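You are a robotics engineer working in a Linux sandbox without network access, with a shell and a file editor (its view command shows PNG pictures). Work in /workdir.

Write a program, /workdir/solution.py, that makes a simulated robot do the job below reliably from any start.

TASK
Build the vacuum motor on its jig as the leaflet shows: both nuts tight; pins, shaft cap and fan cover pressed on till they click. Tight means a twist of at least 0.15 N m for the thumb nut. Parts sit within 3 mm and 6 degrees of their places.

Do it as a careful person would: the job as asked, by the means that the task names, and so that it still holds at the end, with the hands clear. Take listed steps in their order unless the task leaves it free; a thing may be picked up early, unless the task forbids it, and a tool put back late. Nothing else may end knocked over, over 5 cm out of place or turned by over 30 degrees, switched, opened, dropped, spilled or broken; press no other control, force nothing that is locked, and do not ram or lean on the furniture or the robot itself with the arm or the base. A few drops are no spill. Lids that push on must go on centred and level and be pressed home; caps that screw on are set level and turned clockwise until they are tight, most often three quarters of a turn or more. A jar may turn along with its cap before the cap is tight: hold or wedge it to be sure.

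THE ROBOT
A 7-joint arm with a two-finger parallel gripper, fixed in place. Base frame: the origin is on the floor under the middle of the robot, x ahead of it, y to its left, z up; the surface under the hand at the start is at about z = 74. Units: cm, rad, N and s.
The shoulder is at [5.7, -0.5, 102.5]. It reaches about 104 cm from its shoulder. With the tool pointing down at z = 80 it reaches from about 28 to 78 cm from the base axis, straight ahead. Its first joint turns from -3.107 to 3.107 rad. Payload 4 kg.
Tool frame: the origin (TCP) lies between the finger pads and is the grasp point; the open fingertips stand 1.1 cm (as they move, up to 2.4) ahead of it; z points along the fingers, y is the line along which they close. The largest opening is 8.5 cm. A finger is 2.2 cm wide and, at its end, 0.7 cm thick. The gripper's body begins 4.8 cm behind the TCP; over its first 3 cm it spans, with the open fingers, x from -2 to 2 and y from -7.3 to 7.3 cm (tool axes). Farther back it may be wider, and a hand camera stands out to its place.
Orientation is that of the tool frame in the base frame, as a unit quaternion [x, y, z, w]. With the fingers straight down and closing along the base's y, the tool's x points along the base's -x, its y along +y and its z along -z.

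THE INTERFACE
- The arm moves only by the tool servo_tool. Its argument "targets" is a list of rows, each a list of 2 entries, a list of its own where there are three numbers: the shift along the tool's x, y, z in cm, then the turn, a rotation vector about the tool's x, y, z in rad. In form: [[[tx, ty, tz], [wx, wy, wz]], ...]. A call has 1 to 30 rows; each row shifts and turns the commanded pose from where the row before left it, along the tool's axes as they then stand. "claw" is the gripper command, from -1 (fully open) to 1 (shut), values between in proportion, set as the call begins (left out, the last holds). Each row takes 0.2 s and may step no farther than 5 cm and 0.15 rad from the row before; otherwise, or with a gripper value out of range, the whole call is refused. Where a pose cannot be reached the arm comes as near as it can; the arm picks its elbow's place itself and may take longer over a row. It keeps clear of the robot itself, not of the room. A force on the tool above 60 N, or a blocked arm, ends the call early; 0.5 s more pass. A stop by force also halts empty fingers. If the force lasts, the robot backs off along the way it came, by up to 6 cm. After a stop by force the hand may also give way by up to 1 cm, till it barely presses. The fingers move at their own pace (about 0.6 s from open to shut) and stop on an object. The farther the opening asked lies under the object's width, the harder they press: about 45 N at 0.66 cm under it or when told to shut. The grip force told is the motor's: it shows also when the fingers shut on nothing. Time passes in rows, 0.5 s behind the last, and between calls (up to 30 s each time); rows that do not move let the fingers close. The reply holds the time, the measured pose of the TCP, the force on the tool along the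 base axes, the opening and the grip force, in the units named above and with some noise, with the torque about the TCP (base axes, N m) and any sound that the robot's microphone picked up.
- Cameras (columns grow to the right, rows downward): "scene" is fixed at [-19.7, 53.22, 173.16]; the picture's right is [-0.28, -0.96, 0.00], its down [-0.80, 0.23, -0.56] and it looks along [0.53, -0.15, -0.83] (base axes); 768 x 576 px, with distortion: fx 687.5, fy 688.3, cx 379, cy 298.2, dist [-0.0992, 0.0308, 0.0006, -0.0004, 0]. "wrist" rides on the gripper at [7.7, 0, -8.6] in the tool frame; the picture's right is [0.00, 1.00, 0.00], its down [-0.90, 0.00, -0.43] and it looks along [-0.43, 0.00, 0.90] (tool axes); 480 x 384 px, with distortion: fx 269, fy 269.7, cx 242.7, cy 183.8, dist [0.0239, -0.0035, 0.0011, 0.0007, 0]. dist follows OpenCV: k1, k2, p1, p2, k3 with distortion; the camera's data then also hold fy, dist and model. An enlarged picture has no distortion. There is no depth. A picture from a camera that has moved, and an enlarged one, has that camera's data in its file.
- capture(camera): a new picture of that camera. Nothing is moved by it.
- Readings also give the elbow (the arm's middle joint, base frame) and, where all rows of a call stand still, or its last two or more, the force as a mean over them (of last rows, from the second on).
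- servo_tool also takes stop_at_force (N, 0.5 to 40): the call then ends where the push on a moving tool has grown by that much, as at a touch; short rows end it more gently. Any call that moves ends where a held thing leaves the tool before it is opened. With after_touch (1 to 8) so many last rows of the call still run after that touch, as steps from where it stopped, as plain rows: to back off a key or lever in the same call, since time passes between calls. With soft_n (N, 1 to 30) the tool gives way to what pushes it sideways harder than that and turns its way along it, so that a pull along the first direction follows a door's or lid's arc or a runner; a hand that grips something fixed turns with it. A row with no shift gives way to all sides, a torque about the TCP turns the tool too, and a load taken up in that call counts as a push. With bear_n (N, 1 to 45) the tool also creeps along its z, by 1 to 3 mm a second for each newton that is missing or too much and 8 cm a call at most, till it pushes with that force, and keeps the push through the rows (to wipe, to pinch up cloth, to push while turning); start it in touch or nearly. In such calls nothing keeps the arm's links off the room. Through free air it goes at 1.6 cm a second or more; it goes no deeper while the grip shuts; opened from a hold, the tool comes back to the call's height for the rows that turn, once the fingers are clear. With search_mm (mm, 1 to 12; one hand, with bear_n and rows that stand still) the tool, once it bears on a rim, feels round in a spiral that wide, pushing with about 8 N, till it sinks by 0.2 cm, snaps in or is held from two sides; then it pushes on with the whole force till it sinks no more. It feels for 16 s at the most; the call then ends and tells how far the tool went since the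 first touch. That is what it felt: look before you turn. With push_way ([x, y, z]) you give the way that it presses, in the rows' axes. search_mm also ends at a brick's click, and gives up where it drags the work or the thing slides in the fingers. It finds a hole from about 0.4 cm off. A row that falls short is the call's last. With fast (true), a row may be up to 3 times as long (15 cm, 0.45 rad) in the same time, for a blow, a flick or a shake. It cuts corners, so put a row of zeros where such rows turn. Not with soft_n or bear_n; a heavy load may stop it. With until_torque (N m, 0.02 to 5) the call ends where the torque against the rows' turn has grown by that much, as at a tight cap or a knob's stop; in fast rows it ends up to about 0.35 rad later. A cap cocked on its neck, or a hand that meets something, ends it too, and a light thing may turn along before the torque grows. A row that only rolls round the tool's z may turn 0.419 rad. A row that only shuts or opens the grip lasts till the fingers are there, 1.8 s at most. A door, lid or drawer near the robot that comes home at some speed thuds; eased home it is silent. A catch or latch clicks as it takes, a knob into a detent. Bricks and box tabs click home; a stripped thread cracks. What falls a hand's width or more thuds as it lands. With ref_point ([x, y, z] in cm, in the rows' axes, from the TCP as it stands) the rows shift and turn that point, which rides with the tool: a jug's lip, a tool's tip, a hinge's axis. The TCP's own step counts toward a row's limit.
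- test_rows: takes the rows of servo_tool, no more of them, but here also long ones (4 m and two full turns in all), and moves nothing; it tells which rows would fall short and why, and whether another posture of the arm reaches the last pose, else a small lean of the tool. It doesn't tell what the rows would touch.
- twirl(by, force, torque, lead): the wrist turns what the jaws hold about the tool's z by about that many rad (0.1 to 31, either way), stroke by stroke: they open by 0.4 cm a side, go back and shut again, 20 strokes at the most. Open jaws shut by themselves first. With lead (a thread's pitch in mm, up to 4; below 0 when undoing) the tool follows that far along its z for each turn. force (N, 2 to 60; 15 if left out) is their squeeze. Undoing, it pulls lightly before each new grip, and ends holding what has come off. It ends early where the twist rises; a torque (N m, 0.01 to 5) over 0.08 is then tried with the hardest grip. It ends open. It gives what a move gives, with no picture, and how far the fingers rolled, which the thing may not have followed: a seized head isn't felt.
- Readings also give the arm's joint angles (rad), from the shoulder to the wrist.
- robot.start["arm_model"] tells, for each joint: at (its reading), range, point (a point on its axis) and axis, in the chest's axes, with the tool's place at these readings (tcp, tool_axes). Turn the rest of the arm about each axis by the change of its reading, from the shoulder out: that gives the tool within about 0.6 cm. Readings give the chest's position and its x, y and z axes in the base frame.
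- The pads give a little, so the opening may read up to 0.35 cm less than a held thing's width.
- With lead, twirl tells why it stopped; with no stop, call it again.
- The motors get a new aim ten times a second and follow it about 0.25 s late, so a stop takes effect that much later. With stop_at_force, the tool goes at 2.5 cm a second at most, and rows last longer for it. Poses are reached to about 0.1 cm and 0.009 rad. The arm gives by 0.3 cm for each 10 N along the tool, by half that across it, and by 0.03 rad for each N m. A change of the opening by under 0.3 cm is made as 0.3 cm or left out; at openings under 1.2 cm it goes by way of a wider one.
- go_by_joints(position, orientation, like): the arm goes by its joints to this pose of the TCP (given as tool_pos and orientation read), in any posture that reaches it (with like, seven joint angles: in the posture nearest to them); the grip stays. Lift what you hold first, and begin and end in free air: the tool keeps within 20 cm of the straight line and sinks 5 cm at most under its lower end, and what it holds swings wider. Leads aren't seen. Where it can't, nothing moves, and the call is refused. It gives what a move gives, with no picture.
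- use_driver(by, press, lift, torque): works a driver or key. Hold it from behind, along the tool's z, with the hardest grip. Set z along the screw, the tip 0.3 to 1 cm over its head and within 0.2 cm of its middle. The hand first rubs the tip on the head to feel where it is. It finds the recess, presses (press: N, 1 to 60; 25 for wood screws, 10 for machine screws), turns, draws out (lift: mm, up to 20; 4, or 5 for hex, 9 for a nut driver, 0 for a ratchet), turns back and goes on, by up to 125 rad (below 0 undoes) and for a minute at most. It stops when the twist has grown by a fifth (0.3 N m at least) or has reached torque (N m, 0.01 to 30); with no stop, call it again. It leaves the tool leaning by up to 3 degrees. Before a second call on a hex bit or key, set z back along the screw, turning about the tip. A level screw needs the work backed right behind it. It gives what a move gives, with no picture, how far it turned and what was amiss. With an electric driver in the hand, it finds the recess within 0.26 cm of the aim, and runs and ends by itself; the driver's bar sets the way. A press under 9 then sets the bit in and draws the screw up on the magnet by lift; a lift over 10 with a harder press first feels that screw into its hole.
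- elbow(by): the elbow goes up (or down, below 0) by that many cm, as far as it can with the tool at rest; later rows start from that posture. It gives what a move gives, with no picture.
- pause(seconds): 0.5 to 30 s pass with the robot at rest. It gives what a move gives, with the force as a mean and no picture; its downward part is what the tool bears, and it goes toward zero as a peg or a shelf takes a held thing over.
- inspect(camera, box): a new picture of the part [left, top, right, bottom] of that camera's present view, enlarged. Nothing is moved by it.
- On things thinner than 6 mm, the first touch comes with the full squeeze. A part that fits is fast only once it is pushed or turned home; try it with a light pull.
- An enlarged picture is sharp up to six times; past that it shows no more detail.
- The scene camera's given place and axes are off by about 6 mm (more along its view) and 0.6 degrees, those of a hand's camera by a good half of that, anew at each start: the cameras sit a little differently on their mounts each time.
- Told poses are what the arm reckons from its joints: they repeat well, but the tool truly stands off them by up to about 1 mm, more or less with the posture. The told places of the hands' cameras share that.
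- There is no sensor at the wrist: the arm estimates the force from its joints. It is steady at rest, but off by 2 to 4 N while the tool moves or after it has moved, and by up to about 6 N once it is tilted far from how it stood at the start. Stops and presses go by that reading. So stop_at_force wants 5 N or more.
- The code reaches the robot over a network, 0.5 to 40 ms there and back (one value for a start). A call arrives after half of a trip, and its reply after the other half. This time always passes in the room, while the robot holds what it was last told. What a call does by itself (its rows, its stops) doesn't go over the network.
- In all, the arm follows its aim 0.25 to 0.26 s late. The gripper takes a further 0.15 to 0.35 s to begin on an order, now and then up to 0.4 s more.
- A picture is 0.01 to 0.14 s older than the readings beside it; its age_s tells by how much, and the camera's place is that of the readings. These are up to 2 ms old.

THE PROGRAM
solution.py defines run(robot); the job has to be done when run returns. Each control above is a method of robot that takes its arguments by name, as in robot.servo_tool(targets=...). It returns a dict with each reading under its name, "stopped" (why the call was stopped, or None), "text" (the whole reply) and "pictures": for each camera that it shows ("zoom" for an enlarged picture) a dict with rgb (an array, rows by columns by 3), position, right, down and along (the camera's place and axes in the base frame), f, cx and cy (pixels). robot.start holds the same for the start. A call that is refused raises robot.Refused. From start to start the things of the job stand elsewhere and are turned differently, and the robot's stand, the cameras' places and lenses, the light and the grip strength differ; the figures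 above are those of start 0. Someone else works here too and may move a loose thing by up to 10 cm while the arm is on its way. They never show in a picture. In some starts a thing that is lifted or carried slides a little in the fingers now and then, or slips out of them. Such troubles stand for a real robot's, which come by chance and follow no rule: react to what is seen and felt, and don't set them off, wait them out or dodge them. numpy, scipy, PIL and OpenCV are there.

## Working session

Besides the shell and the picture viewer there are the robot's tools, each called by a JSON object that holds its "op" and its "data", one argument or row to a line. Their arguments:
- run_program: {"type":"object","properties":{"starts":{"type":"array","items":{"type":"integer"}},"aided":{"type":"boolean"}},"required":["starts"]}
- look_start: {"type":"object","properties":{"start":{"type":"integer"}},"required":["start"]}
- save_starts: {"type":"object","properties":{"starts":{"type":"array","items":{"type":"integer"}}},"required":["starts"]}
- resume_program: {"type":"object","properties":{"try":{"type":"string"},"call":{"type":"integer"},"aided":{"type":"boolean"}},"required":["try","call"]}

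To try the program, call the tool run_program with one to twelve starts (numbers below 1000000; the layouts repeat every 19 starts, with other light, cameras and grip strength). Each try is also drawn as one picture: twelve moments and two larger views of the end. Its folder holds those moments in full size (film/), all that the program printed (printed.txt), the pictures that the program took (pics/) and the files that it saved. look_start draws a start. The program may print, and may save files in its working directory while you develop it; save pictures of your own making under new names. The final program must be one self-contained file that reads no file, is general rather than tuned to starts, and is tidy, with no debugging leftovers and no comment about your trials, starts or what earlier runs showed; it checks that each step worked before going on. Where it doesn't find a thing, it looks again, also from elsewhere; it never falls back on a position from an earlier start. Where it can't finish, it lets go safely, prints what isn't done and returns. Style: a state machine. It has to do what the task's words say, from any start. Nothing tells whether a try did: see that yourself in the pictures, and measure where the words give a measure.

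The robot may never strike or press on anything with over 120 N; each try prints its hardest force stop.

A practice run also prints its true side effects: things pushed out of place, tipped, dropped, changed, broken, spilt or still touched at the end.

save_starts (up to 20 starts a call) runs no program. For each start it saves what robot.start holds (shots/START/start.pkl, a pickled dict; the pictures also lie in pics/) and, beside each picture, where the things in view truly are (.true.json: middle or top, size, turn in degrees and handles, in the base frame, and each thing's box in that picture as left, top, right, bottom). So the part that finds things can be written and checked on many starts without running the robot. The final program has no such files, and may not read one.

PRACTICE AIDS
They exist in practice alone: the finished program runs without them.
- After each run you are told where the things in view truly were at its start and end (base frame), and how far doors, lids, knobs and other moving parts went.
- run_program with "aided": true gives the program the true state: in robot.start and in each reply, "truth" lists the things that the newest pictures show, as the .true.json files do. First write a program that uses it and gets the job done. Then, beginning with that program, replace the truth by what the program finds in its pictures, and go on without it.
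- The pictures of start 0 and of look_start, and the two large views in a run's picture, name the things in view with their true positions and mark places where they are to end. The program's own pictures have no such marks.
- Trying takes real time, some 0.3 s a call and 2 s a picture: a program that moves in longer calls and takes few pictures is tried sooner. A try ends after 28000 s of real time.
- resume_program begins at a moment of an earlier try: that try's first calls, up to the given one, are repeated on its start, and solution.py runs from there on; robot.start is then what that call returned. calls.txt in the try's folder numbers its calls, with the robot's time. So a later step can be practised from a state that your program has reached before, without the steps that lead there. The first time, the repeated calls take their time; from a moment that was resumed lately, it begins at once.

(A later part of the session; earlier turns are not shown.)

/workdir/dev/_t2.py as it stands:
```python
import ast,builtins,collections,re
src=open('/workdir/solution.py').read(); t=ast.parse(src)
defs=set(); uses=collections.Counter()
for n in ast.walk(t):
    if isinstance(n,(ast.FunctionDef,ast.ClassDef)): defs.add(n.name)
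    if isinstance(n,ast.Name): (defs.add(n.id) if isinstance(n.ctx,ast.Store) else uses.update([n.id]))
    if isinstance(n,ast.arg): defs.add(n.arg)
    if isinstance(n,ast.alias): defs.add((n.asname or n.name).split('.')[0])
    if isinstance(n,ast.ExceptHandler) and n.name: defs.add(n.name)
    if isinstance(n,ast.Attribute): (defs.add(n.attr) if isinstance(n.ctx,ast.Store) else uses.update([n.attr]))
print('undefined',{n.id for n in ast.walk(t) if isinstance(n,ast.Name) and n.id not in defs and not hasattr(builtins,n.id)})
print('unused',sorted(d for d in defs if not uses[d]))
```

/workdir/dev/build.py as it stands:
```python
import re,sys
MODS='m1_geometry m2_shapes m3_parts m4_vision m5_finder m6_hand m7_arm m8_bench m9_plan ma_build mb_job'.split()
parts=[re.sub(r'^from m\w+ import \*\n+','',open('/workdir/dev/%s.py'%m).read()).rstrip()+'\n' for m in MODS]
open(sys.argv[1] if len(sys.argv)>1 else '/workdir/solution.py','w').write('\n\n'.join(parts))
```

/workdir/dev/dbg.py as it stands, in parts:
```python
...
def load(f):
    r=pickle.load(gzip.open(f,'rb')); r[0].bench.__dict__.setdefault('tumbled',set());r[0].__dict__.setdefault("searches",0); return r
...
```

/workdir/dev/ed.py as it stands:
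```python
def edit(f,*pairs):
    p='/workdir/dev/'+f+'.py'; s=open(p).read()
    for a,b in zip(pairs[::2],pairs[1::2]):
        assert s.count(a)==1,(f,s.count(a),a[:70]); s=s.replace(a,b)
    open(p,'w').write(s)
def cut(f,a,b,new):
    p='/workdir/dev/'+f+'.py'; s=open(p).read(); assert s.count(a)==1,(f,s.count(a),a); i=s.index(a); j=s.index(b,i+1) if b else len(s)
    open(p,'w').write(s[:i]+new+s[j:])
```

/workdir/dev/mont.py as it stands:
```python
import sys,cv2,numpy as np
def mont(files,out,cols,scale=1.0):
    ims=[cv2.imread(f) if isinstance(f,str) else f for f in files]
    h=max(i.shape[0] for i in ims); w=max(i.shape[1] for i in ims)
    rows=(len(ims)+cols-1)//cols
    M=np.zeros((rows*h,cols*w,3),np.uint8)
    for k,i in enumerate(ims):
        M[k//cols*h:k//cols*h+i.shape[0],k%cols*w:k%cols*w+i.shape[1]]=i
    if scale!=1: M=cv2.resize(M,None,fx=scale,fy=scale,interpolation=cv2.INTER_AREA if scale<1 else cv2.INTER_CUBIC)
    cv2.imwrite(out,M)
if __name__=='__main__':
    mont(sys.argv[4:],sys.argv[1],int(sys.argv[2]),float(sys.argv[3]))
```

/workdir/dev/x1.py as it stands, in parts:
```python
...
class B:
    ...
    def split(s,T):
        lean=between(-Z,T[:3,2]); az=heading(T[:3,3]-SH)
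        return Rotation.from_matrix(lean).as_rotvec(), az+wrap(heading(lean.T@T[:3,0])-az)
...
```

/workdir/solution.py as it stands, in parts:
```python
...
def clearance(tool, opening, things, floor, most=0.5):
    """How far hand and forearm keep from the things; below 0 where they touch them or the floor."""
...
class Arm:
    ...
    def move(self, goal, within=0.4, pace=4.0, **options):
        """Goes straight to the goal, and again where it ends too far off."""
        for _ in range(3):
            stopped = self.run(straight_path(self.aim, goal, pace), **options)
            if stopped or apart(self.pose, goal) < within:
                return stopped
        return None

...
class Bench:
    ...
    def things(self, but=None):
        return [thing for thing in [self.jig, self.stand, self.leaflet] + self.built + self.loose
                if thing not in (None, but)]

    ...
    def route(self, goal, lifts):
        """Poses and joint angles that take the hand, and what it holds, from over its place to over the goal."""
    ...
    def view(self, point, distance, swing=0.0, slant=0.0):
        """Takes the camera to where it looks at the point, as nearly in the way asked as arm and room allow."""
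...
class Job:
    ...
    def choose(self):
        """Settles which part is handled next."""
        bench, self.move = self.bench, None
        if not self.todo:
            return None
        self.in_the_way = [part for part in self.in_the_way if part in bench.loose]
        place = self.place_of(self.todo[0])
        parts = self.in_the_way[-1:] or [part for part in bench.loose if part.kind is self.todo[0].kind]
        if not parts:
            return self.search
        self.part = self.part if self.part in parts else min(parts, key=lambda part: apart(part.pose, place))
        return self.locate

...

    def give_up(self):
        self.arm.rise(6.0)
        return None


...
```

```bash
cd /workdir; cat dev/m6_hand.py; for s in 137 138 139 140 141 142; do tail -3 runs/058_start$s/calls.txt | cut -c1-100 | tr '\n' ';'; echo; done
```

```text
from m5_finder import *


# ---------------------------------------------------------------- the hand's shape and the arm's reach

SHOULDER = np.array([6.0, 0.0, 102.5])
UPPER_ARM, FOREARM, WRIST = 42.1, 31.4, 30.95
WIDEST = 8.52
PAD = 1.1


def tip_of(opening):
    """How far the fingertips stand ahead of the TCP."""
    return np.sqrt(5.715 ** 2 - (opening / 2 - 0.49) ** 2) - 3.28


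def tip_corners(opening):
    return np.array([(x, s * (opening / 2 + y), tip_of(opening)) for x in (-PAD, PAD) for y in (0, 0.7) for s in SIDES])


def hand_at(tool, opening):
    return Thing(hand_kind(round(float(opening), 1)), tool)


@lru_cache(None)
def hand_kind(opening):
    """The gripper in the tool frame; what lies farther from the fingertips has more of a margin round it."""
    gap, tip = opening / 2, tip_of(opening)
    finger = [(PAD, gap, gap + 0.7, tip - 3.75, tip), (0.7, gap, gap + 1.35, tip - 3.9, tip - 0.62),
              (1.4, gap, gap + 3.0, tip - 6.1, tip - 3.8), (1.5, gap + 1.5, 7.1, -9.0, tip - 4.6),
              (2.0, 0.6 * gap, 5.5, -6.0, tip - 5.95)]
    solids = [Box((-x, x), (s * y0, s * y1), (z0, z1)) for x, y0, y1, z0, z1 in finger for s in SIDES]
    solids += [Box((-2.0, 2.0), (-5.5, 5.5), (-10.2, -4.8)),
               Box((-5.9, 0), (-2.1, 2.1), (-12.5, -7.9)), Box((6.0, 10.5), (-2.8, 2.8), (-14.0, -7.7)),
               Box((0, 8.4), (-5.0, 5.0), (-17.2, -13.2)), Round(4.1, -14, -10.0), Round(5.2, -36, -14)]
    return Kind("hand", solids, [np.zeros((0, 6))])


OPEN_FINGERS = Kind(
    "open fingers",
    [Box((-1.05, 1.05), (s * 4.33, s * 4.9), (-2.65, 1.0)) for s in SIDES],
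    [line((x, s * y, 0.35), (x, s * y, z), 16)
     for x, y, z in ((PAD, 4.95, -2.45), (PAD, 4.42, -2.45), (-PAD, 4.28, -2.25)) for s in SIDES]
    + [line((-0.5, s * 4.28, 1.05), (0.5, s * 4.28, 1.05), 8) for s in SIDES]
    + [line((PAD, s * 4.53, -2.7), (PAD, s * 4.93, -2.7), 8) for s in SIDES])
BETWEEN_PADS = np.array([0.0, 0.0, -0.5])


def tool_at(joints):
    """The tool's pose at these joint angles, to within a cm or so."""
    upper = turn(Z * joints[0]) @ turn(Y * joints[1])
    fore = upper @ turn(-Z * joints[2]) @ turn(Y * joints[3])
    axes = fore @ turn(-Z * joints[4]) @ turn(Y * joints[5]) @ turn(Z * (np.pi - joints[6]))
    return pose(SHOULDER + UPPER_ARM * upper[:, 2] + FOREARM * fore[:, 2] + WRIST * axes[:, 2], axes)


def joints_for(tool, like=np.zeros(7)):
    """The joint angles for the pose with the elbow up, and with the wrist turned the way nearest to like."""
    way = wrist_of(tool) - SHOULDER
    length = np.linalg.norm(way)
    raised = np.arccos(np.clip((UPPER_ARM ** 2 + length ** 2 - FOREARM ** 2) / (2 * UPPER_ARM * length), -1, 1))
    folded = np.arccos(np.clip((length ** 2 - UPPER_ARM ** 2 - FOREARM ** 2) / (2 * UPPER_ARM * FOREARM), -1, 1))
    bearing, leaning = heading(way), np.arccos(way[2] / length) - raised
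    x, _, z = tool[:3, :3].T @ turn(Z * bearing) @ turn(Y * (leaning + folded))
    swing = like[4] + wrap(-heading(z) - like[4], np.pi)
    bend = np.arctan2(z @ level(-swing), z[2])
    roll = like[6] + wrap(np.pi - heading(x @ turn(-Z * swing) @ turn(Y * bend)) - like[6])
    return np.array([bearing, leaning, 0.0, folded, swing, bend, roll])


def wrist_of(tool):
    return tool[:3, 3] - WRIST * tool[:3, 2]


def slack(joints):
    """How near the arm is to a limit of its joints; below 0 it is beyond one."""
    return min(joints[3] - 0.32, 2.38 - joints[3], 1.9 - abs(joints[5]), 2.7 - abs(joints[6]))


def raised(tool, height):
    """The pose that much higher, drawn toward the robot and leant outward as far as the arm's joints ask."""
    tool = shift(z=height) @ tool
    for _ in range(12):
        way = wrist_of(tool) - SHOULDER
        over = np.linalg.norm(way[:2]) - np.sqrt(72.6 ** 2 - way[2] ** 2)
        tool = pose(-max(over, 0.0) * level(heading(way))) @ tool
        if joints_for(tool)[5] < 1.92:
            break
        tool = pose(tool[:3, 3], turn(0.05 * np.cross(level(heading(way)), Z)) @ tool[:3, :3])
    return tool


def gap_between(one, others, most):
    """The least distance between one thing and the others, or most where it is more than that."""
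    skin = one.skin
    for other in others:
        if one.distance(other.middle) < other.kind.radius + most:
            near = skin[np.linalg.norm(skin - other.middle, axis=1) < other.kind.radius + most]
            if len(near):
                most = min(most, other.distance(near).min())
            if most > 0 and other.kind.radius < 10:
                most = min(most, one.distance(other.skin).min())
            if most <= 0:
                break
    return most


def clearance(tool, opening, things, floor, most=0.5):
    """How far hand and forearm keep from the things; below 0 where they touch them or the floor."""
    hand, (bearing, leaning) = hand_at(tool, opening), joints_for(tool)[:2]
    if hand.skin[:, 2].min() < floor - 0.03:
        return -1.0
    elbow = SHOULDER + UPPER_ARM * (np.sin(leaning) * level(bearing) + np.cos(leaning) * Z)
    forearm = np.linspace(wrist_of(tool), elbow, 9)
    for thing in things:
        if thing.middle[2] + thing.kind.radius > forearm[:, 2].min() - 7:
            most = min(most, thing.distance(forearm).min() - 6.0)
    return gap_between(hand, things, most)


def joint_path(start, first, goal, last):
    """Poses and joint angles from start to goal, a row apart, as the joints turn evenly from first to last."""
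    misses = [step_of(inverse(tool_at(joints)) @ tool) for tool, joints in ((start, first), (goal, last))]
    rough = [tool_at(joints) for joints in np.linspace(first, last, 7)]
    rows = max(max(np.linalg.norm(step[:3]) / 4.7, np.linalg.norm(step[3:]) / 0.143)
               for step in (step_of(inverse(a) @ b) for a, b in zip(rough, rough[1:])))
    count = 2 + int(6 * rows)
    angles = np.linspace(first, last, count)
    return [tool_at(joints) @ nudge(miss) for joints, miss in zip(angles, np.linspace(*misses, count))], angles


def straight_path(start, goal, pace=4.0, turn_pace=0.13):
    """Poses on the straight line from start to goal, no more than a row apart."""
    step = step_of(inverse(start) @ goal)
    count = 1 + int(max(np.linalg.norm(step[:3]) / pace, np.linalg.norm(step[3:]) / turn_pace))
    return [start @ nudge(step * k / count) for k in range(1, count + 1)]


def rows_through(poses):
    return [row for a, b in zip(poses, poses[1:]) if not np.allclose(a, b, atol=0.005)
            for row in straight_path(a, b, 4.95, 0.149)] or poses[-1:]
879 1901.8 s inspect;880 1905.6 s servo_tool;881 1905.6 s inspect;
846 1843.3 s inspect;847 1846.5 s servo_tool;848 1846.5 s inspect;
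803 1823.7 s inspect;804 1826.7 s servo_tool;805 1826.8 s inspect;
900 2018.6 s inspect;901 2022.7 s servo_tool;902 2022.7 s inspect;
838 1835.3 s go_by_joints;839 1838.4 s go_by_joints;840 1838.4 s inspect;
831 1847.8 s inspect;832 1853.0 s servo_tool;833 1853.0 s inspect;
```

```bash
cd /workdir/dev; cat > _e.py <<'EOF'
from ed import *
edit('mb_job','''        if not self.todo:
            return None
''','''        if not self.todo:
            return self.withdraw
''','''    def give_up(self):
''','''    def withdraw(self):
        """Takes the hand well clear of the finished motor."""
        try:
            self.bench.view(self.part.middle, 40)
        except (Trouble, self.robot.Refused) as trouble:
            print(f"the hand stays beside the motor: {trouble}")
        return None

    def give_up(self):
''')
EOF
./py _e.py; cd ..; python dev/build.py; awk 'length>120' solution.py | wc -l; python dev/_t2.py; diff dev/final_058.py solution.py; cp solution.py dev/final_059.py
cd dev; cat > _t.py <<'EOF'
from dbg import *
import glob
for f in sorted(glob.glob('../runs/057_start1[23][157]/states/*_check.pkl')+glob.glob('../runs/050_*/states/*_check.pkl')+glob.glob('../runs/046_*/states/*_check.pkl')):
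    job=None
    if f!=sorted(glob.glob(os.path.dirname(f)+'/*_check.pkl'))[-1]: continue
    job=load(f)[0]
    if len(job.todo)>1: continue
    b=job.bench; got=[]; b.travel=lambda t:got.append(t); job.part.pose=job.move.goal
    b.view(job.part.middle,40); t=got[0]
    print(f.split('/')[2],t[:3,3].round(1),'clear %.1f'%clearance(t,5.4,b.things(),b.floor,30),'of motor %.1f'%clearance(t,5.4,b.built+[job.part],b.floor,30),'route',b.route(t,(-50,-6,0,3,6,10,14,19,25))[0] is not None)
EOF
./py _t.py
```

```text
0
undefined set()
unused ['_', '__init__']
2219c2219
<             return None
---
>             return self.withdraw
2442a2443,2450
> 
>     def withdraw(self):
>         """Takes the hand well clear of the finished motor."""
>         try:
>             self.bench.view(self.part.middle, 40)
>         except (Trouble, self.robot.Refused) as trouble:
>             print(f"the hand stays beside the motor: {trouble}")
>         return None
046_start100 [ 48.   28.8 120.1] clear 27.4 of motor 27.4 route True
046_start105 [ 62.4  15.6 120.1] clear 27.4 of motor 27.4 route True
046_start95 [ 42.2  31.4 120.1] clear 27.4 of motor 27.4 route True
046_start97 [ 52.1  22.  120.1] clear 27.4 of motor 27.4 route True
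046_start98 [ 55.9  32.1 120.1] clear 27.4 of motor 27.4 route True
046_start99 [ 52.   21.9 120.1] clear 27.4 of motor 27.4 route True
050_start114 [ 42.3  31.4 120.2] clear 27.4 of motor 27.4 route True
050_start116 [ 52.   22.  120.2] clear 27.4 of motor 27.4 route True
050_start118 [ 52.   22.1 120.1] clear 27.4 of motor 27.4 route True
050_start119 [ 48.2  28.9 120.1] clear 27.4 of motor 27.4 route True
057_start127 [ 52.1  22.1 120.2] clear 27.4 of motor 27.4 route True
057_start131 [ 42.4  31.6 120.1] clear 27.4 of motor 27.4 route True
057_start135 [ 52.1  22.2 120.1] clear 27.4 of motor 27.4 route True
```

{"op": "run_program", "data": {
  "starts": [143,144,145,146,147,148]
}}

```text
start 143: the program ran to its end; ended at 1954 s after 875 calls; force stops 0; side effects: none; picture: runs/059_start143/film.png
truly, at the start (base frame, cm): end frame middle [57.3, 39.7, 79.8], turned 94.0 degrees; wound stator middle [60.1, 59.0, 76.3], turned 24.0 degrees; wound rotor middle [51.4, -20.6, 76.0], turned 23.0 degrees; fan bracket middle [78.1, 51.6, 75.5], turned -76.0 degrees; shaft spacer middle [47.6, 24.6, 74.5], turned -169.0 degrees; fan impeller middle [74.9, 34.6, 75.0], turned -49.0 degrees; flanged collar middle [72.6, -1.9, 74.5], turned -142.0 degrees; inlet seal middle [81.8, -6.6, 74.5], turned 12.0 degrees; motor bearing middle [70.2, -13.7, 74.4], turned 158.0 degrees; brush holder middle [75.5, 6.1, 74.7], turned -10.0 degrees; motor bearing middle [52.2, 25.6, 74.4], turned -162.0 degrees; brush holder middle [55.8, -1.4, 74.7], turned -59.0 degrees; shaft cap middle [59.1, 24.1, 74.7], turned -65.0 degrees; fan cover middle [72.9, -27.3, 76.7], turned 137.0 degrees; lock pin middle [68.7, 18.4, 76.0], turned -124.0 degrees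; lock pin middle [83.0, 24.0, 74.6], turned -152.0 degrees
truly, at the end (base frame, cm): end frame middle [67.5, 16.9, 81.2], turned 90.0 degrees; wound stator middle [67.6, 16.9, 82.1], turned 90.0 degrees; fan bracket middle [67.5, 17.0, 85.1], turned -90.0 degrees; fan impeller middle [67.5, 16.9, 88.7], turned -67.0 degrees; flanged collar middle [67.5, 16.9, 88.3], turned -107.0 degrees; inlet seal middle [67.6, 17.0, 90.3], turned 31.0 degrees; brush holder middle [67.4, 21.1, 78.5], turned 90.0 degrees; motor bearing middle [67.5, 16.9, 76.8], turned -40.0 degrees; shaft cap middle [67.5, 16.9, 89.9], turned 141.0 degrees; fan cover middle [67.5, 17.0, 88.2], turned 167.0 degrees; lock pin middle [67.5, 21.6, 79.4], turned -67.0 degrees
end frame: done
lower bearing: done
stator: the fingers did not get the stator
stator: the stator doesn't show as it was taken
stator: done
rotor: done
first brush holder: done
second brush holder: done
first lock pin: done
second lock pin: done
fan bracket: done
upper bearing: done
first thumb nut: done
second thumb nut: done
spacer: done
impeller: done
collar: done
shaft cap: done
fan cover: done
inlet seal: done
The motor is built.

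start 144: the program ran to its end; ended at 1742 s after 768 calls; force stops 0; side effects: none; picture: runs/059_start144/film.png
truly, at the start (base frame, cm): end frame middle [16.5, 47.2, 79.8], turned 147.0 degrees; wound stator middle [6.6, 62.7, 76.3], turned 60.0 degrees; wound rotor middle [50.3, 13.7, 76.0], turned 143.0 degrees; fan bracket middle [25.2, 66.5, 75.5], turned 64.0 degrees; shaft spacer middle [61.5, 5.6, 74.5], turned 82.0 degrees; fan impeller middle [42.7, 51.1, 75.0], turned 136.0 degrees; flanged collar middle [69.1, 2.6, 74.5], turned -134.0 degrees; inlet seal middle [66.5, 29.4, 74.5], turned 38.0 degrees; motor bearing middle [71.4, 16.3, 74.4], turned 11.0 degrees; brush holder middle [40.9, 19.7, 74.7], turned -10.0 degrees; motor bearing middle [49.4, 22.7, 74.4], turned -84.0 degrees; brush holder middle [58.2, -1.7, 74.7], turned 142.0 degrees; shaft cap middle [33.6, 32.4, 74.7], turned -32.0 degrees; fan cover middle [85.2, 12.5, 76.7], turned 0.0 degrees; lock pin middle [49.9, 30.3, 76.0], turned 69.0 degrees; lock pin middle [68.3, 11.2, 74.6], turned -102.0 degrees
truly, at the end (base frame, cm): end frame middle [46.3, 35.1, 81.2], turned -45.0 degrees; wound stator middle [46.4, 35.1, 82.1], turned -45.0 degrees; fan bracket middle [46.3, 35.1, 85.1], turned -44.0 degrees; fan impeller middle [46.4, 35.1, 88.7], turned 122.0 degrees; flanged collar middle [46.3, 35.1, 88.3], turned -104.0 degrees; inlet seal middle [46.4, 35.1, 90.3], turned 40.0 degrees; brush holder middle [49.3, 32.2, 78.5], turned -45.0 degrees; motor bearing middle [46.3, 35.1, 76.8], turned 6.0 degrees; shaft cap middle [46.3, 35.1, 89.9], turned 136.0 degrees; fan cover middle [46.3, 35.1, 88.2], turned 31.0 degrees; lock pin middle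 [49.7, 31.8, 79.4], turned -136.0 degrees
end frame: done
lower bearing: done
stator: done
rotor: done
first brush holder: done
second brush holder: done
first lock pin: done
second lock pin: done
fan bracket: done
upper bearing: done
first thumb nut: done
second thumb nut: done
spacer: done
impeller: done
collar: done
shaft cap: done
fan cover: done
inlet seal: done
The motor is built.

start 145: the program ran to its end; ended at 1824 s after 840 calls; force stops 0; side effects: none; picture: runs/059_start145/film.png
truly, at the start (base frame, cm): end frame middle [34.2, 30.3, 79.8], turned -177.0 degrees; wound stator middle [16.2, 39.5, 76.3], turned 40.0 degrees; wound rotor middle [75.1, 20.9, 76.0], turned 70.0 degrees; fan bracket middle [29.7, 61.7, 75.5], turned -154.0 degrees; shaft spacer middle [43.9, 23.7, 74.5], turned -111.0 degrees; fan impeller middle [47.0, 53.0, 75.0], turned -83.0 degrees; flanged collar middle [67.5, 2.8, 74.5], turned -86.0 degrees; inlet seal middle [66.4, 21.7, 74.5], turned 75.0 degrees; motor bearing middle [54.6, 2.7, 74.4], turned 60.0 degrees; brush holder middle [49.8, 13.5, 74.7], turned -21.0 degrees; motor bearing middle [68.8, -9.3, 74.4], turned 174.0 degrees; brush holder middle [58.4, 38.6, 74.7], turned -180.0 degrees; shaft cap middle [57.8, 14.2, 74.7], turned 26.0 degrees; fan cover middle [98.6, 17.3, 76.7], turned 29.0 degrees; lock pin middle [60.1, -5.9, 74.6], turned 88.0 degrees; lock pin middle [55.8, 27.8, 76.0], turned 176.0 degrees
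truly, at the end (base frame, cm): end frame middle [53.4, 28.0, 81.2], turned 135.0 degrees; wound stator middle [53.5, 28.0, 82.1], turned -45.0 degrees; wound rotor middle [53.5, 27.9, 82.9], turned -149.0 degrees; fan bracket middle [53.4, 27.9, 85.1], turned 135.0 degrees; fan impeller middle [53.5, 28.0, 88.8], turned -97.0 degrees; flanged collar middle [53.5, 27.9, 88.4], turned -67.0 degrees; inlet seal middle [53.4, 27.9, 90.3], turned 92.0 degrees; motor bearing middle [53.5, 27.9, 76.8], turned -45.0 degrees; brush holder middle [56.4, 25.0, 78.5], turned -45.0 degrees; shaft cap middle [53.5, 27.9, 89.9], turned -104.0 degrees; fan cover middle [53.4, 27.9, 88.2], turned 120.0 degrees; lock pin middle [56.7, 24.6, 79.4], turned 76.0 degrees
end frame: done
lower bearing: done
stator: done
rotor: done
first brush holder: done
second brush holder: done
first lock pin: done
second lock pin: done
fan bracket: done
upper bearing: done
first thumb nut: done
second thumb nut: done
spacer: done
impeller: done
collar: done
shaft cap: done
fan cover: done
inlet seal: done
The motor is built.

start 146: the program ran to its end; ended at 1850 s after 863 calls; force stops 0; side effects: none; picture: runs/059_start146/film.png
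truly, at the start (base frame, cm): end frame middle [37.8, 27.8, 79.8], turned -114.0 degrees; wound stator middle [30.0, 39.8, 76.3], turned 170.0 degrees; wound rotor middle [82.6, 14.9, 76.0], turned -116.0 degrees; fan bracket middle [44.0, 61.2, 75.5], turned 100.0 degrees; shaft spacer middle [54.1, 4.0, 74.5], turned -18.0 degrees; fan impeller middle [48.5, 42.5, 75.0], turned -49.0 degrees; flanged collar middle [65.1, 17.0, 74.5], turned -157.0 degrees; inlet seal middle [69.2, 25.6, 74.5], turned -148.0 degrees; motor bearing middle [74.9, -2.6, 74.4], turned 33.0 degrees; brush holder middle [45.3, 16.7, 74.7], turned 74.0 degrees; motor bearing middle [92.8, 6.8, 74.4], turned -59.0 degrees; brush holder middle [64.8, 34.9, 74.7], turned 167.0 degrees; shaft cap middle [58.5, 8.9, 74.7], turned 63.0 degrees; fan cover middle [90.5, -9.6, 76.7], turned 81.0 degrees; lock pin middle [61.2, 5.6, 74.6], turned -79.0 degrees; lock pin middle [57.5, 22.9, 76.0], turned 72.0 degrees
truly, at the end (base frame, cm): end frame middle [56.9, 24.4, 81.2], turned 135.0 degrees; wound stator middle [57.0, 24.5, 82.1], turned 135.0 degrees; fan bracket middle [56.9, 24.4, 85.1], turned 135.0 degrees; fan impeller middle [56.9, 24.4, 88.7], turned -63.0 degrees; flanged collar middle [56.9, 24.4, 88.3], turned -90.0 degrees; inlet seal middle [56.9, 24.4, 90.3], turned -147.0 degrees; brush holder middle [59.9, 21.5, 78.5], turned -44.0 degrees; shaft cap middle [56.9, 24.5, 89.9], turned -59.0 degrees; fan cover middle [56.9, 24.4, 88.2], turned 112.0 degrees; lock pin middle [60.3, 21.1, 79.4], turned -179.0 degrees
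end frame: the end frame left the fingers
end frame: done
lower bearing: done
stator: done
rotor: the rotor left the fingers
rotor: the rotor doesn't show under the fingers
rotor: done
first brush holder: done
second brush holder: done
first lock pin: done
second lock pin: done
fan bracket: done
upper bearing: done
first thumb nut: done
second thumb nut: done
spacer: done
impeller: done
collar: done
shaft cap: done
fan cover: done
inlet seal: done
The motor is built.

start 147: the program ran to its end; ended at 2273 s after 1019 calls; force stops 0; side effects: none; picture: runs/059_start147/film.png
truly, at the start (base frame, cm): end frame middle [34.1, 24.2, 79.8], turned 61.0 degrees; wound stator middle [25.0, 33.6, 76.3], turned 126.0 degrees; wound rotor middle [44.1, 13.7, 76.0], turned 125.0 degrees; fan bracket middle [32.2, 54.6, 75.5], turned 171.0 degrees; shaft spacer middle [53.0, -4.2, 74.5], turned -103.0 degrees; fan impeller middle [45.3, 40.6, 75.0], turned -18.0 degrees; flanged collar middle [61.2, 31.5, 74.5], turned -16.0 degrees; inlet seal middle [73.7, 13.9, 74.5], turned -18.0 degrees; motor bearing middle [87.3, 16.9, 74.4], turned -99.0 degrees; brush holder middle [57.3, 7.0, 74.7], turned 21.0 degrees; motor bearing middle [65.1, 26.8, 74.4], turned 0.0 degrees; brush holder middle [56.8, 36.1, 74.7], turned -147.0 degrees; shaft cap middle [69.9, -10.0, 74.7], turned -86.0 degrees; fan cover middle [81.7, -20.5, 76.7], turned -52.0 degrees; lock pin middle [67.8, -14.2, 74.6], turned -157.0 degrees; lock pin middle [85.7, 8.8, 74.6], turned 97.0 degrees
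truly, at the end (base frame, cm): end frame middle [53.4, 20.9, 81.2], turned -45.0 degrees; wound stator middle [53.4, 20.9, 82.1], turned 134.0 degrees; wound rotor middle [53.4, 20.9, 82.9], turned 44.0 degrees; fan bracket middle [53.4, 20.9, 85.1], turned 134.0 degrees; fan impeller middle [53.5, 20.9, 88.7], turned -34.0 degrees; flanged collar middle [53.4, 20.9, 88.3], turned -15.0 degrees; inlet seal middle [53.4, 20.9, 90.3], turned -17.0 degrees; brush holder middle [56.3, 17.9, 78.5], turned -46.0 degrees; motor bearing middle [53.4, 20.9, 76.8], turned 30.0 degrees; brush holder middle [50.4, 23.9, 78.5], turned 134.0 degrees; shaft cap middle [53.4, 20.9, 89.9], turned 150.0 degrees; fan cover middle [53.4, 20.9, 88.2], turned -7.0 degrees; lock pin middle [56.7, 17.5, 79.4], turned 179.0 degrees
end frame: done
lower bearing: done
stator: done
rotor: done
first brush holder: done
second brush holder: the brush holder left the fingers
second brush holder: there is no way to move the brush holder
second brush holder: there is no way to move the brush holder
second brush holder: the brush holder doesn't show anywhere
second brush holder: there is no way to move the brush holder
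second brush holder: the brush holder doesn't show anywhere
second brush holder: done
first lock pin: done
second lock pin: done
fan bracket: done
upper bearing: done
first thumb nut: done
second thumb nut: done
spacer: done
impeller: done
collar: done
shaft cap: done
fan cover: done
inlet seal: done
The motor is built.

start 148: the program ran to its end; ended at 1848 s after 848 calls; force stops 0; side effects: none; picture: runs/059_start148/film.png
truly, at the start (base frame, cm): end frame middle [36.9, 32.5, 79.8], turned 118.0 degrees; wound stator middle [21.9, 41.3, 76.3], turned -176.0 degrees; wound rotor middle [60.7, 33.3, 76.0], turned 23.0 degrees; fan bracket middle [36.7, 65.3, 75.5], turned -62.0 degrees; shaft spacer middle [68.6, 1.9, 74.5], turned -118.0 degrees; fan impeller middle [43.0, 46.8, 75.0], turned 121.0 degrees; flanged collar middle [45.3, 24.5, 74.5], turned -57.0 degrees; inlet seal middle [54.1, 13.8, 74.5], turned 139.0 degrees; motor bearing middle [78.5, -9.5, 74.4], turned -5.0 degrees; brush holder middle [48.4, 10.6, 74.7], turned 145.0 degrees; motor bearing middle [68.3, 26.3, 74.4], turned -53.0 degrees; brush holder middle [61.5, 41.0, 74.7], turned 150.0 degrees; shaft cap middle [65.6, 22.1, 74.7], turned -35.0 degrees; fan cover middle [85.5, 4.1, 76.7], turned -121.0 degrees; lock pin middle [90.8, 16.6, 74.6], turned -49.0 degrees; lock pin middle [48.4, 16.5, 74.6], turned -13.0 degrees
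truly, at the end (base frame, cm): end frame middle [53.4, 28.0, 81.2], turned -45.0 degrees; fan bracket middle [53.4, 28.0, 85.1], turned -45.0 degrees; fan impeller middle [53.4, 28.0, 88.8], turned 106.0 degrees; flanged collar middle [53.4, 28.0, 88.4], turned -58.0 degrees; inlet seal middle [53.4, 28.0, 90.3], turned 155.0 degrees; brush holder middle [50.5, 30.9, 78.5], turned 134.0 degrees; shaft cap middle [53.4, 28.0, 89.9], turned 118.0 degrees; fan cover middle [53.4, 28.0, 88.2], turned -106.0 degrees; lock pin middle [50.1, 31.3, 79.4], turned -166.0 degrees
end frame: done
lower bearing: done
stator: done
rotor: done
first brush holder: done
second brush holder: done
first lock pin: done
second lock pin: done
fan bracket: done
upper bearing: done
first thumb nut: done
second thumb nut: done
spacer: done
impeller: done
collar: done
shaft cap: done
fan cover: done
inlet seal: done
The motor is built.
```

```bash
cd /workdir; cat dev/pp.py; awk '{print}' runs/059_start147/calls.txt | awk '$2>500 && $2<1300' | awk '{printf "%s:%s:%s ", $1,$2,substr($4,1,3)} END{print ""}' | cut -c1-5000
```

```text
"""pp.py RUN_DIR FIRST LAST [cols scale]: montage of the pictures taken by these calls"""
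import sys,glob,cv2,json,numpy as np
from mont import mont
d='/workdir/runs/'+sys.argv[1]; a,b=int(sys.argv[2]),int(sys.argv[3])
calls=[int(l.split()[0]) for l in open(d+'/calls.txt') if l.split() and l.split()[-1]=='inspect']
pics=sorted(glob.glob(d+'/pics/*_zoom.png'),key=lambda f:int(f.split('/')[-1].split('_')[0])); print(len(calls),len(pics))
ims=[]
for c,f in zip(calls,pics):
    if a<=c<=b:
        im=cv2.resize(cv2.imread(f),(480,384)); j=json.load(open(f[:-3]+'json')); print(c,np.round(j['position'],1))
        cv2.putText(im,str(c),(5,25),0,.9,(0,255,255),2); ims.append(im)
mont(ims,'/tmp/v/f.png',int(sys.argv[4]) if len(sys.argv)>4 else 4,float(sys.argv[5]) if len(sys.argv)>5 else .6)
263:503.0:ser 264:504.1:ser 265:505.3:ser 266:506.6:ser 267:511.9:ser 268:512.0:ins 269:514.7:ser 270:519.4:go_ 271:524.3:go_ 272:529.2:go_ 273:531.3:ser 274:531.4:ins 275:538.0:ser 276:538.1:ins 277:541.3:ser 278:541.3:ins 279:546.0:go_ 280:548.3:go_ 281:548.4:ins 282:549.7:ser 283:552.0:go_ 284:553.2:ser 285:553.2:ins 286:555.0:ser 287:556.3:ser 288:557.4:ser 289:557.5:ins 290:558.5:ser 291:561.6:ser 292:561.6:ins 293:561.8:ins 294:563.0:ser 295:564.1:ser 296:568.2:ser 297:570.1:ser 298:571.4:ser 299:576.1:ser 300:576.1:ins 301:579.4:ser 302:579.4:ins 303:581.6:ser 304:585.5:go_ 305:588.4:go_ 306:589.7:ser 307:589.7:ins 308:590.9:ser 309:592.0:ser 310:592.1:ins 311:593.9:ser 312:595.4:ser 313:596.7:ser 314:596.8:ins 315:597.8:ser 316:599.7:ser 317:600.4:ser 318:601.6:ser 319:603.3:ser 320:603.4:ins 321:603.4:ins 322:606.4:ser 323:606.5:ins 324:610.1:ser 325:610.1:ins 326:625.3:ser 327:631.4:go_ 328:631.4:ins 329:634.1:ser 330:635.5:ser 331:635.5:ins 332:635.6:ins 333:640.5:ser 334:640.5:ins 335:640.5:ins 336:648.8:go_ 337:654.5:go_ 338:654.5:ins 339:654.5:ins 340:688.7:ser 341:688.7:ins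 342:688.7:ins 343:690.9:go_ 344:691.0:ins 345:691.0:ins 346:692.4:ser 347:692.4:ins 348:692.5:ins 349:695.1:go_ 350:695.1:ins 351:695.2:ins 352:697.8:go_ 353:697.8:ins 354:697.8:ins 355:700.1:ser 356:700.2:ins 357:700.2:ins 358:702.0:ser 359:702.0:ins 360:702.0:ins 361:703.8:ser 362:703.9:ins 363:703.9:ins 364:705.2:ser 365:705.3:ins 366:705.3:ins 367:707.7:go_ 368:707.7:ins 369:707.8:ins 370:710.3:go_ 371:710.4:ins 372:710.4:ins 373:711.9:ser 374:712.0:ins 375:712.0:ins 376:723.7:ser 377:726.4:ser 378:726.4:ins 379:726.5:ins 380:729.1:ser 381:729.2:ins 382:732.6:ser 383:732.6:ins 384:752.4:ser 385:758.7:go_ 386:758.7:ins 387:758.8:ins 388:763.7:ser 389:763.8:ins 390:763.8:ins 391:771.9:go_ 392:777.6:go_ 393:777.6:ins 394:777.6:ins 395:811.4:ser 396:811.4:ins 397:811.5:ins 398:813.4:ser 399:813.4:ins 400:813.5:ins 401:815.0:ser 402:815.0:ins 403:815.1:ins 404:816.7:go_ 405:816.8:ins 406:816.8:ins 407:819.5:go_ 408:819.5:ins 409:819.6:ins 410:821.1:ser 411:821.2:ins 412:821.2:ins 413:823.0:ser 414:823.0:ins 415:823.1:ins 416:824.9:ser 417:825.0:ins 418:825.0:ins 419:826.4:ser 420:826.5:ins 421:826.5:ins 422:828.7:go_ 423:828.8:ins 424:828.8:ins 425:831.5:go_ 426:831.5:ins 427:831.6:ins 428:843.0:ser 429:846.7:ser 430:846.8:ins 431:846.8:ins 432:849.5:ser 433:849.6:ins 434:853.1:ser 435:853.2:ins 436:876.0:ser 437:877.2:ser 438:887.9:go_ 439:889.0:ser 440:889.0:ins 441:890.8:ser 442:892.1:ser 443:893.8:ser 444:893.8:ins 445:894.9:ser 446:897.3:ser 447:897.4:ins 448:898.6:ser 449:899.7:ser 450:901.1:ser 451:902.8:ser 452:904.1:ser 453:908.3:ser 454:908.4:ins 455:910.3:ser 456:916.0:go_ 457:921.2:go_ 458:922.1:ser 459:922.2:ins 460:935.1:ser 461:941.9:ser 462:946.0:ser 463:946.1:ins 464:947.8:ser 465:949.2:ser 466:950.8:ser 467:950.8:ins 468:951.9:ser 469:953.4:ser 470:961.1:go_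 471:962.4:ser 472:962.5:ins 473:963.7:ser 474:964.8:ser 475:966.2:ser 476:967.7:ser 477:969.0:ser 478:971.4:ser 479:971.4:ins 480:972.8:ser 481:976.0:ser 482:976.0:ins 483:977.8:ser 484:979.1:ser 485:980.3:ser 486:980.3:ins 487:981.3:ser 488:987.8:ser 489:987.8:ins 490:987.9:ins 491:989.1:ser 492:990.2:ser 493:994.4:ser 494:995.5:ser 495:996.8:ser 496:998.6:ser 497:1003.9:go_ 498:1004.8:ser 499:1004.8:ins 500:1009.7:ser 501:1009.8:ins 502:1012.1:ser 503:1015.7:go_ 504:1019.5:go_ 505:1020.8:ser 506:1020.8:ins 507:1052.0:ser 508:1053.2:ser 509:1053.2:ins 510:1055.0:ser 511:1056.5:ser 512:1057.6:ser 513:1057.6:ins 514:1059.4:ser 515:1063.1:ser 516:1063.1:ins 517:1064.3:ser 518:1065.5:ser 519:1066.8:ser 520:1068.3:ser 521:1069.7:ser 522:1071.2:go_ 523:1071.3:ins 524:1075.1:ser 525:1078.3:ser 526:1078.4:ins 527:1080.2:ser 528:1081.7:ser 529:1082.8:ser 530:1082.9:ins 531:1083.9:ser 532:1085.5:ser 533:1090.0:go_ 534:1094.0:go_ 535:1095.0:ser 536:1095.0:ins 537:1095.2:ins 538:1096.3:ser 539:1097.5:ser 540:1099.0:ser 541:1100.4:ser 542:1101.8:ser 543:1106.7:ser 544:1106.7:ins 545:1110.7:ser 546:1110.8:ins 547:1114.6:ser 548:1115.9:ser 549:1121.8:go_ 550:1122.7:ser 551:1122.7:ins 552:1124.5:ser 553:1125.9:ser 554:1127.0:ser 555:1127.0:ins 556:1128.1:ser 557:1131.5:ser 558:1131.5:ins 559:1131.7:ins 560:1133.0:ser 561:1134.1:ser 562:1135.9:ser 563:1137.4:ser 564:1139.0:ser 565:1140.3:ser 566:1144.3:ser 567:1144.4:ins 568:1147.8:ser 569:1147.8:ins 570:1150.6:ser 571:1152.7:ser 572:1157.5:go_ 573:1162.5:go_ 574:1163.8:ser 575:1165.8:ser 576:1167.0:ser 577:1168.8:ser 578:1170.1:ser 579:1171.5:ser 580:1172.8:ser 581:1174.1:ser 582:1175.5:ser 583:1177.0:ser 584:1178.1:ser 585:1179.3:ser 586:1183.3:ser 587:1183.3:ins 588:1186.6:go_ 589:1190.1:go_ 590:1190.2:ins 591:1196.4:ser 592:1196.5:ins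 593:1227.6:ser 594:1230.3:go_ 595:1232.5:go_ 596:1233.6:ser 597:1233.6:ins 598:1235.4:ser 599:1237.0:ser 600:1238.1:ser 601:1238.1:ins 602:1240.0:ser 603:1246.1:ser 604:1246.1:ins 605:1246.2:ins 606:1247.4:ser 607:1248.5:ser 608:1250.1:ser 609:1251.2:ser 610:1252.5:ser 611:1254.3:ser
```

View /workdir/runs/059_start147/film.png

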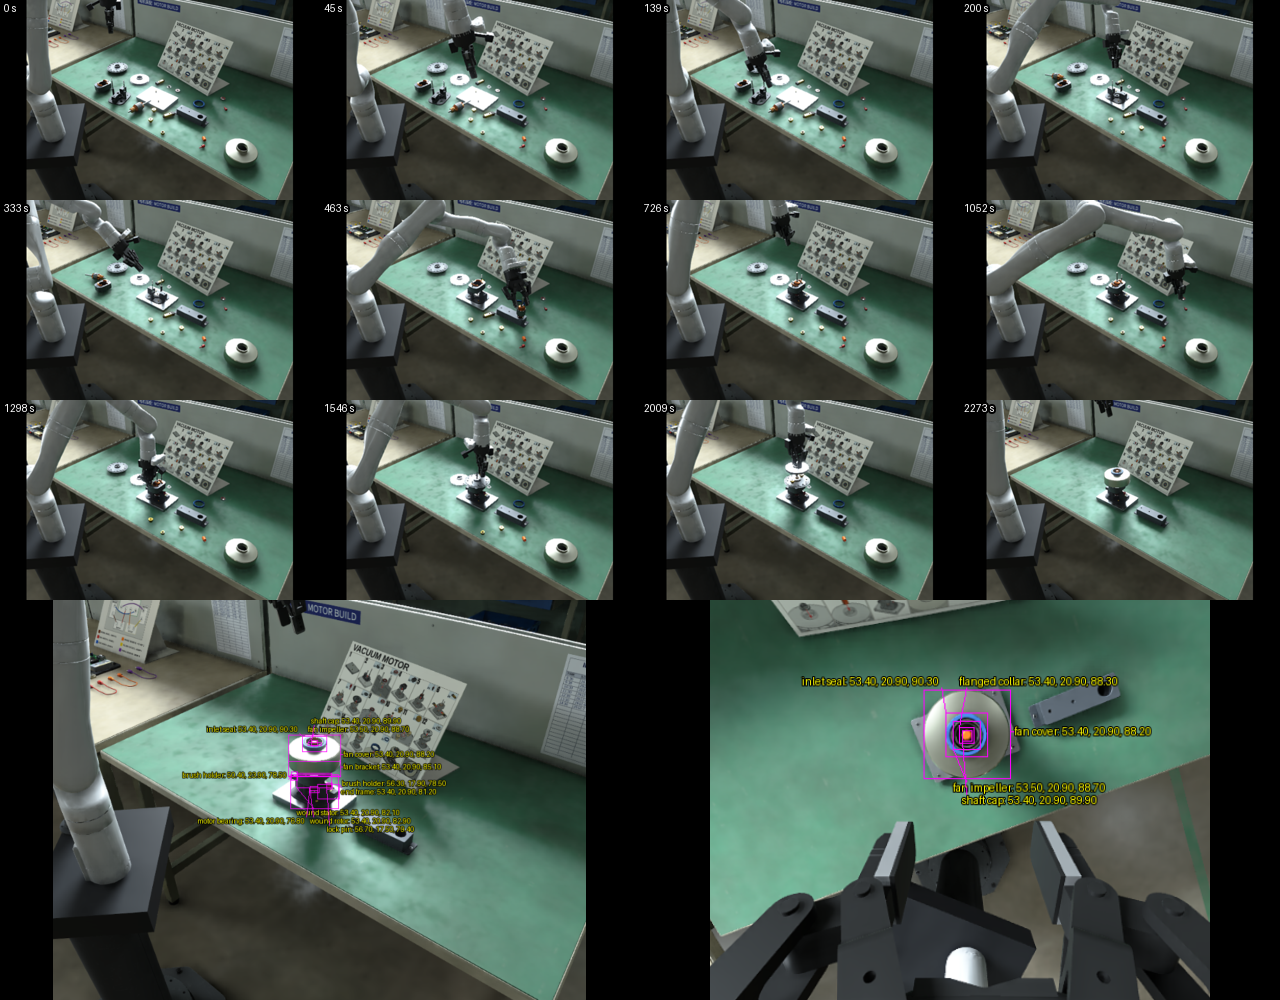

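View /workdir/runs/059_start146/film.png

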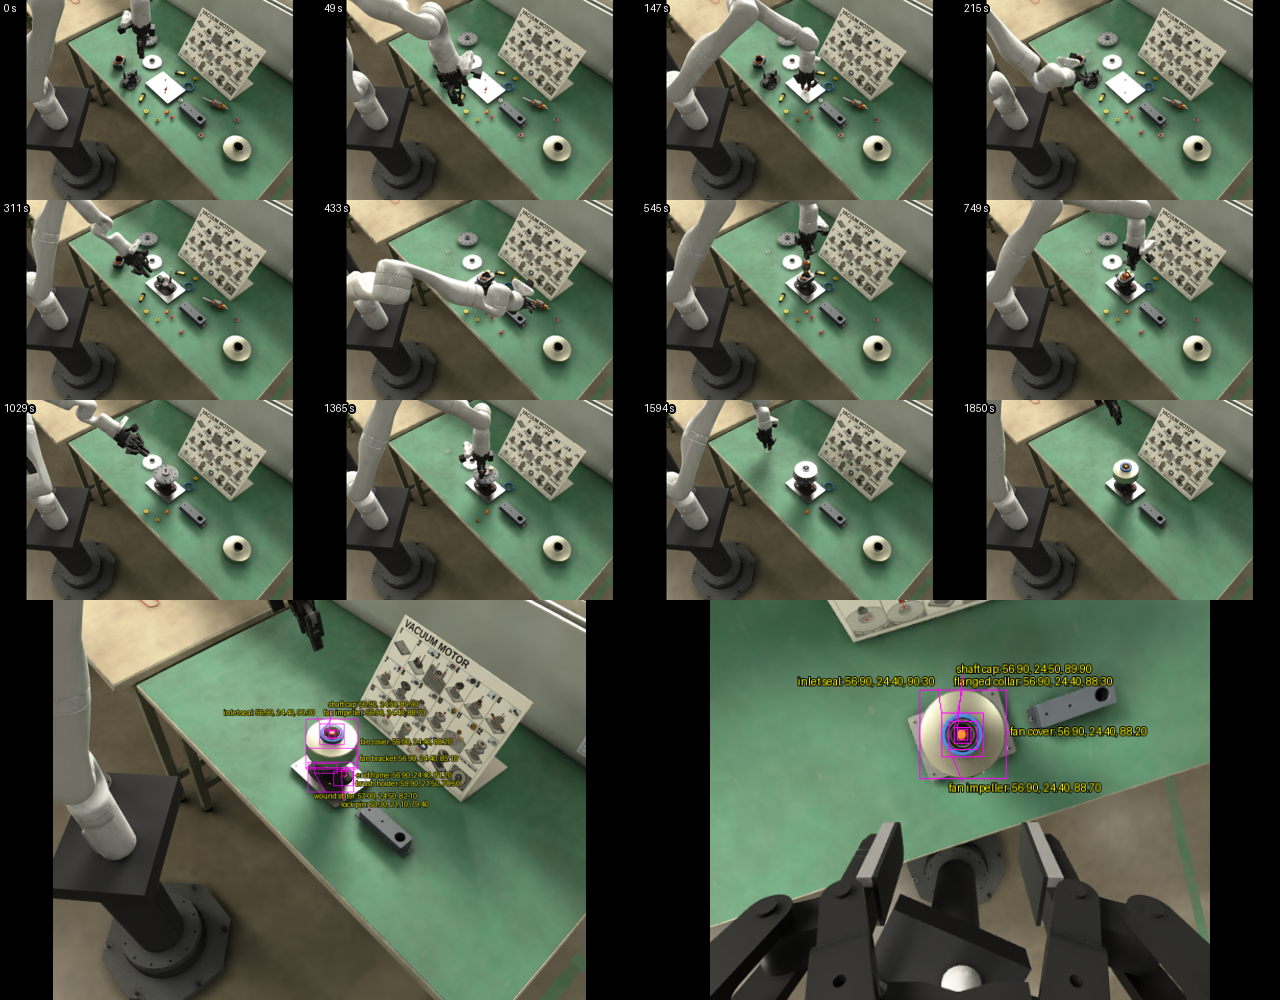

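```bash
cd /workdir/dev; ./py pp.py 059_start147 310 339 5 .6 | tail -14; cp /tmp/v/f.png /tmp/v/g.png; ./py pp.py 059_start147 428 472 5 .6 | tail -12; python - <<'EOF'
import cv2,numpy as np
a,b=cv2.imread('/tmp/v/g.png'),cv2.imread('/tmp/v/f.png'); cv2.imwrite('/tmp/v/f.png',np.vstack([a,b]))
EOF
```

```text
296 296
310 [58.4 37.2 91.1]
314 [58.4 37.1 87.2]
320 [ 52.2  33.5 112.1]
321 [ 52.2  33.5 112.1]
323 [54.3 34.3 97.1]
325 [46.7 41.9 94.3]
328 [54.4 34.2 97.2]
331 [ 54.3  34.2 112.1]
332 [ 54.3  34.2 112.1]
334 [ 58.2  27.8 111.2]
335 [ 58.2  27.8 111.2]
338 [ 49.6  40.1 111.3]
339 [ 49.6  40.1 111.3]
430 [ 54.2  34.2 112.1]
431 [ 54.2  34.2 112.1]
433 [54.3 34.4 97.3]
435 [46.7 41.9 94.4]
440 [46.6 42.1 86.5]
444 [46.9 42.3 82.6]
447 [22.2 46.8 84.5]
454 [30.  38.8 97.1]
459 [ 49.2  22.  102.3]
463 [26.4 42.9 91.2]
467 [26.5 42.9 87.2]
472 [29.6 52.  82.1]
```

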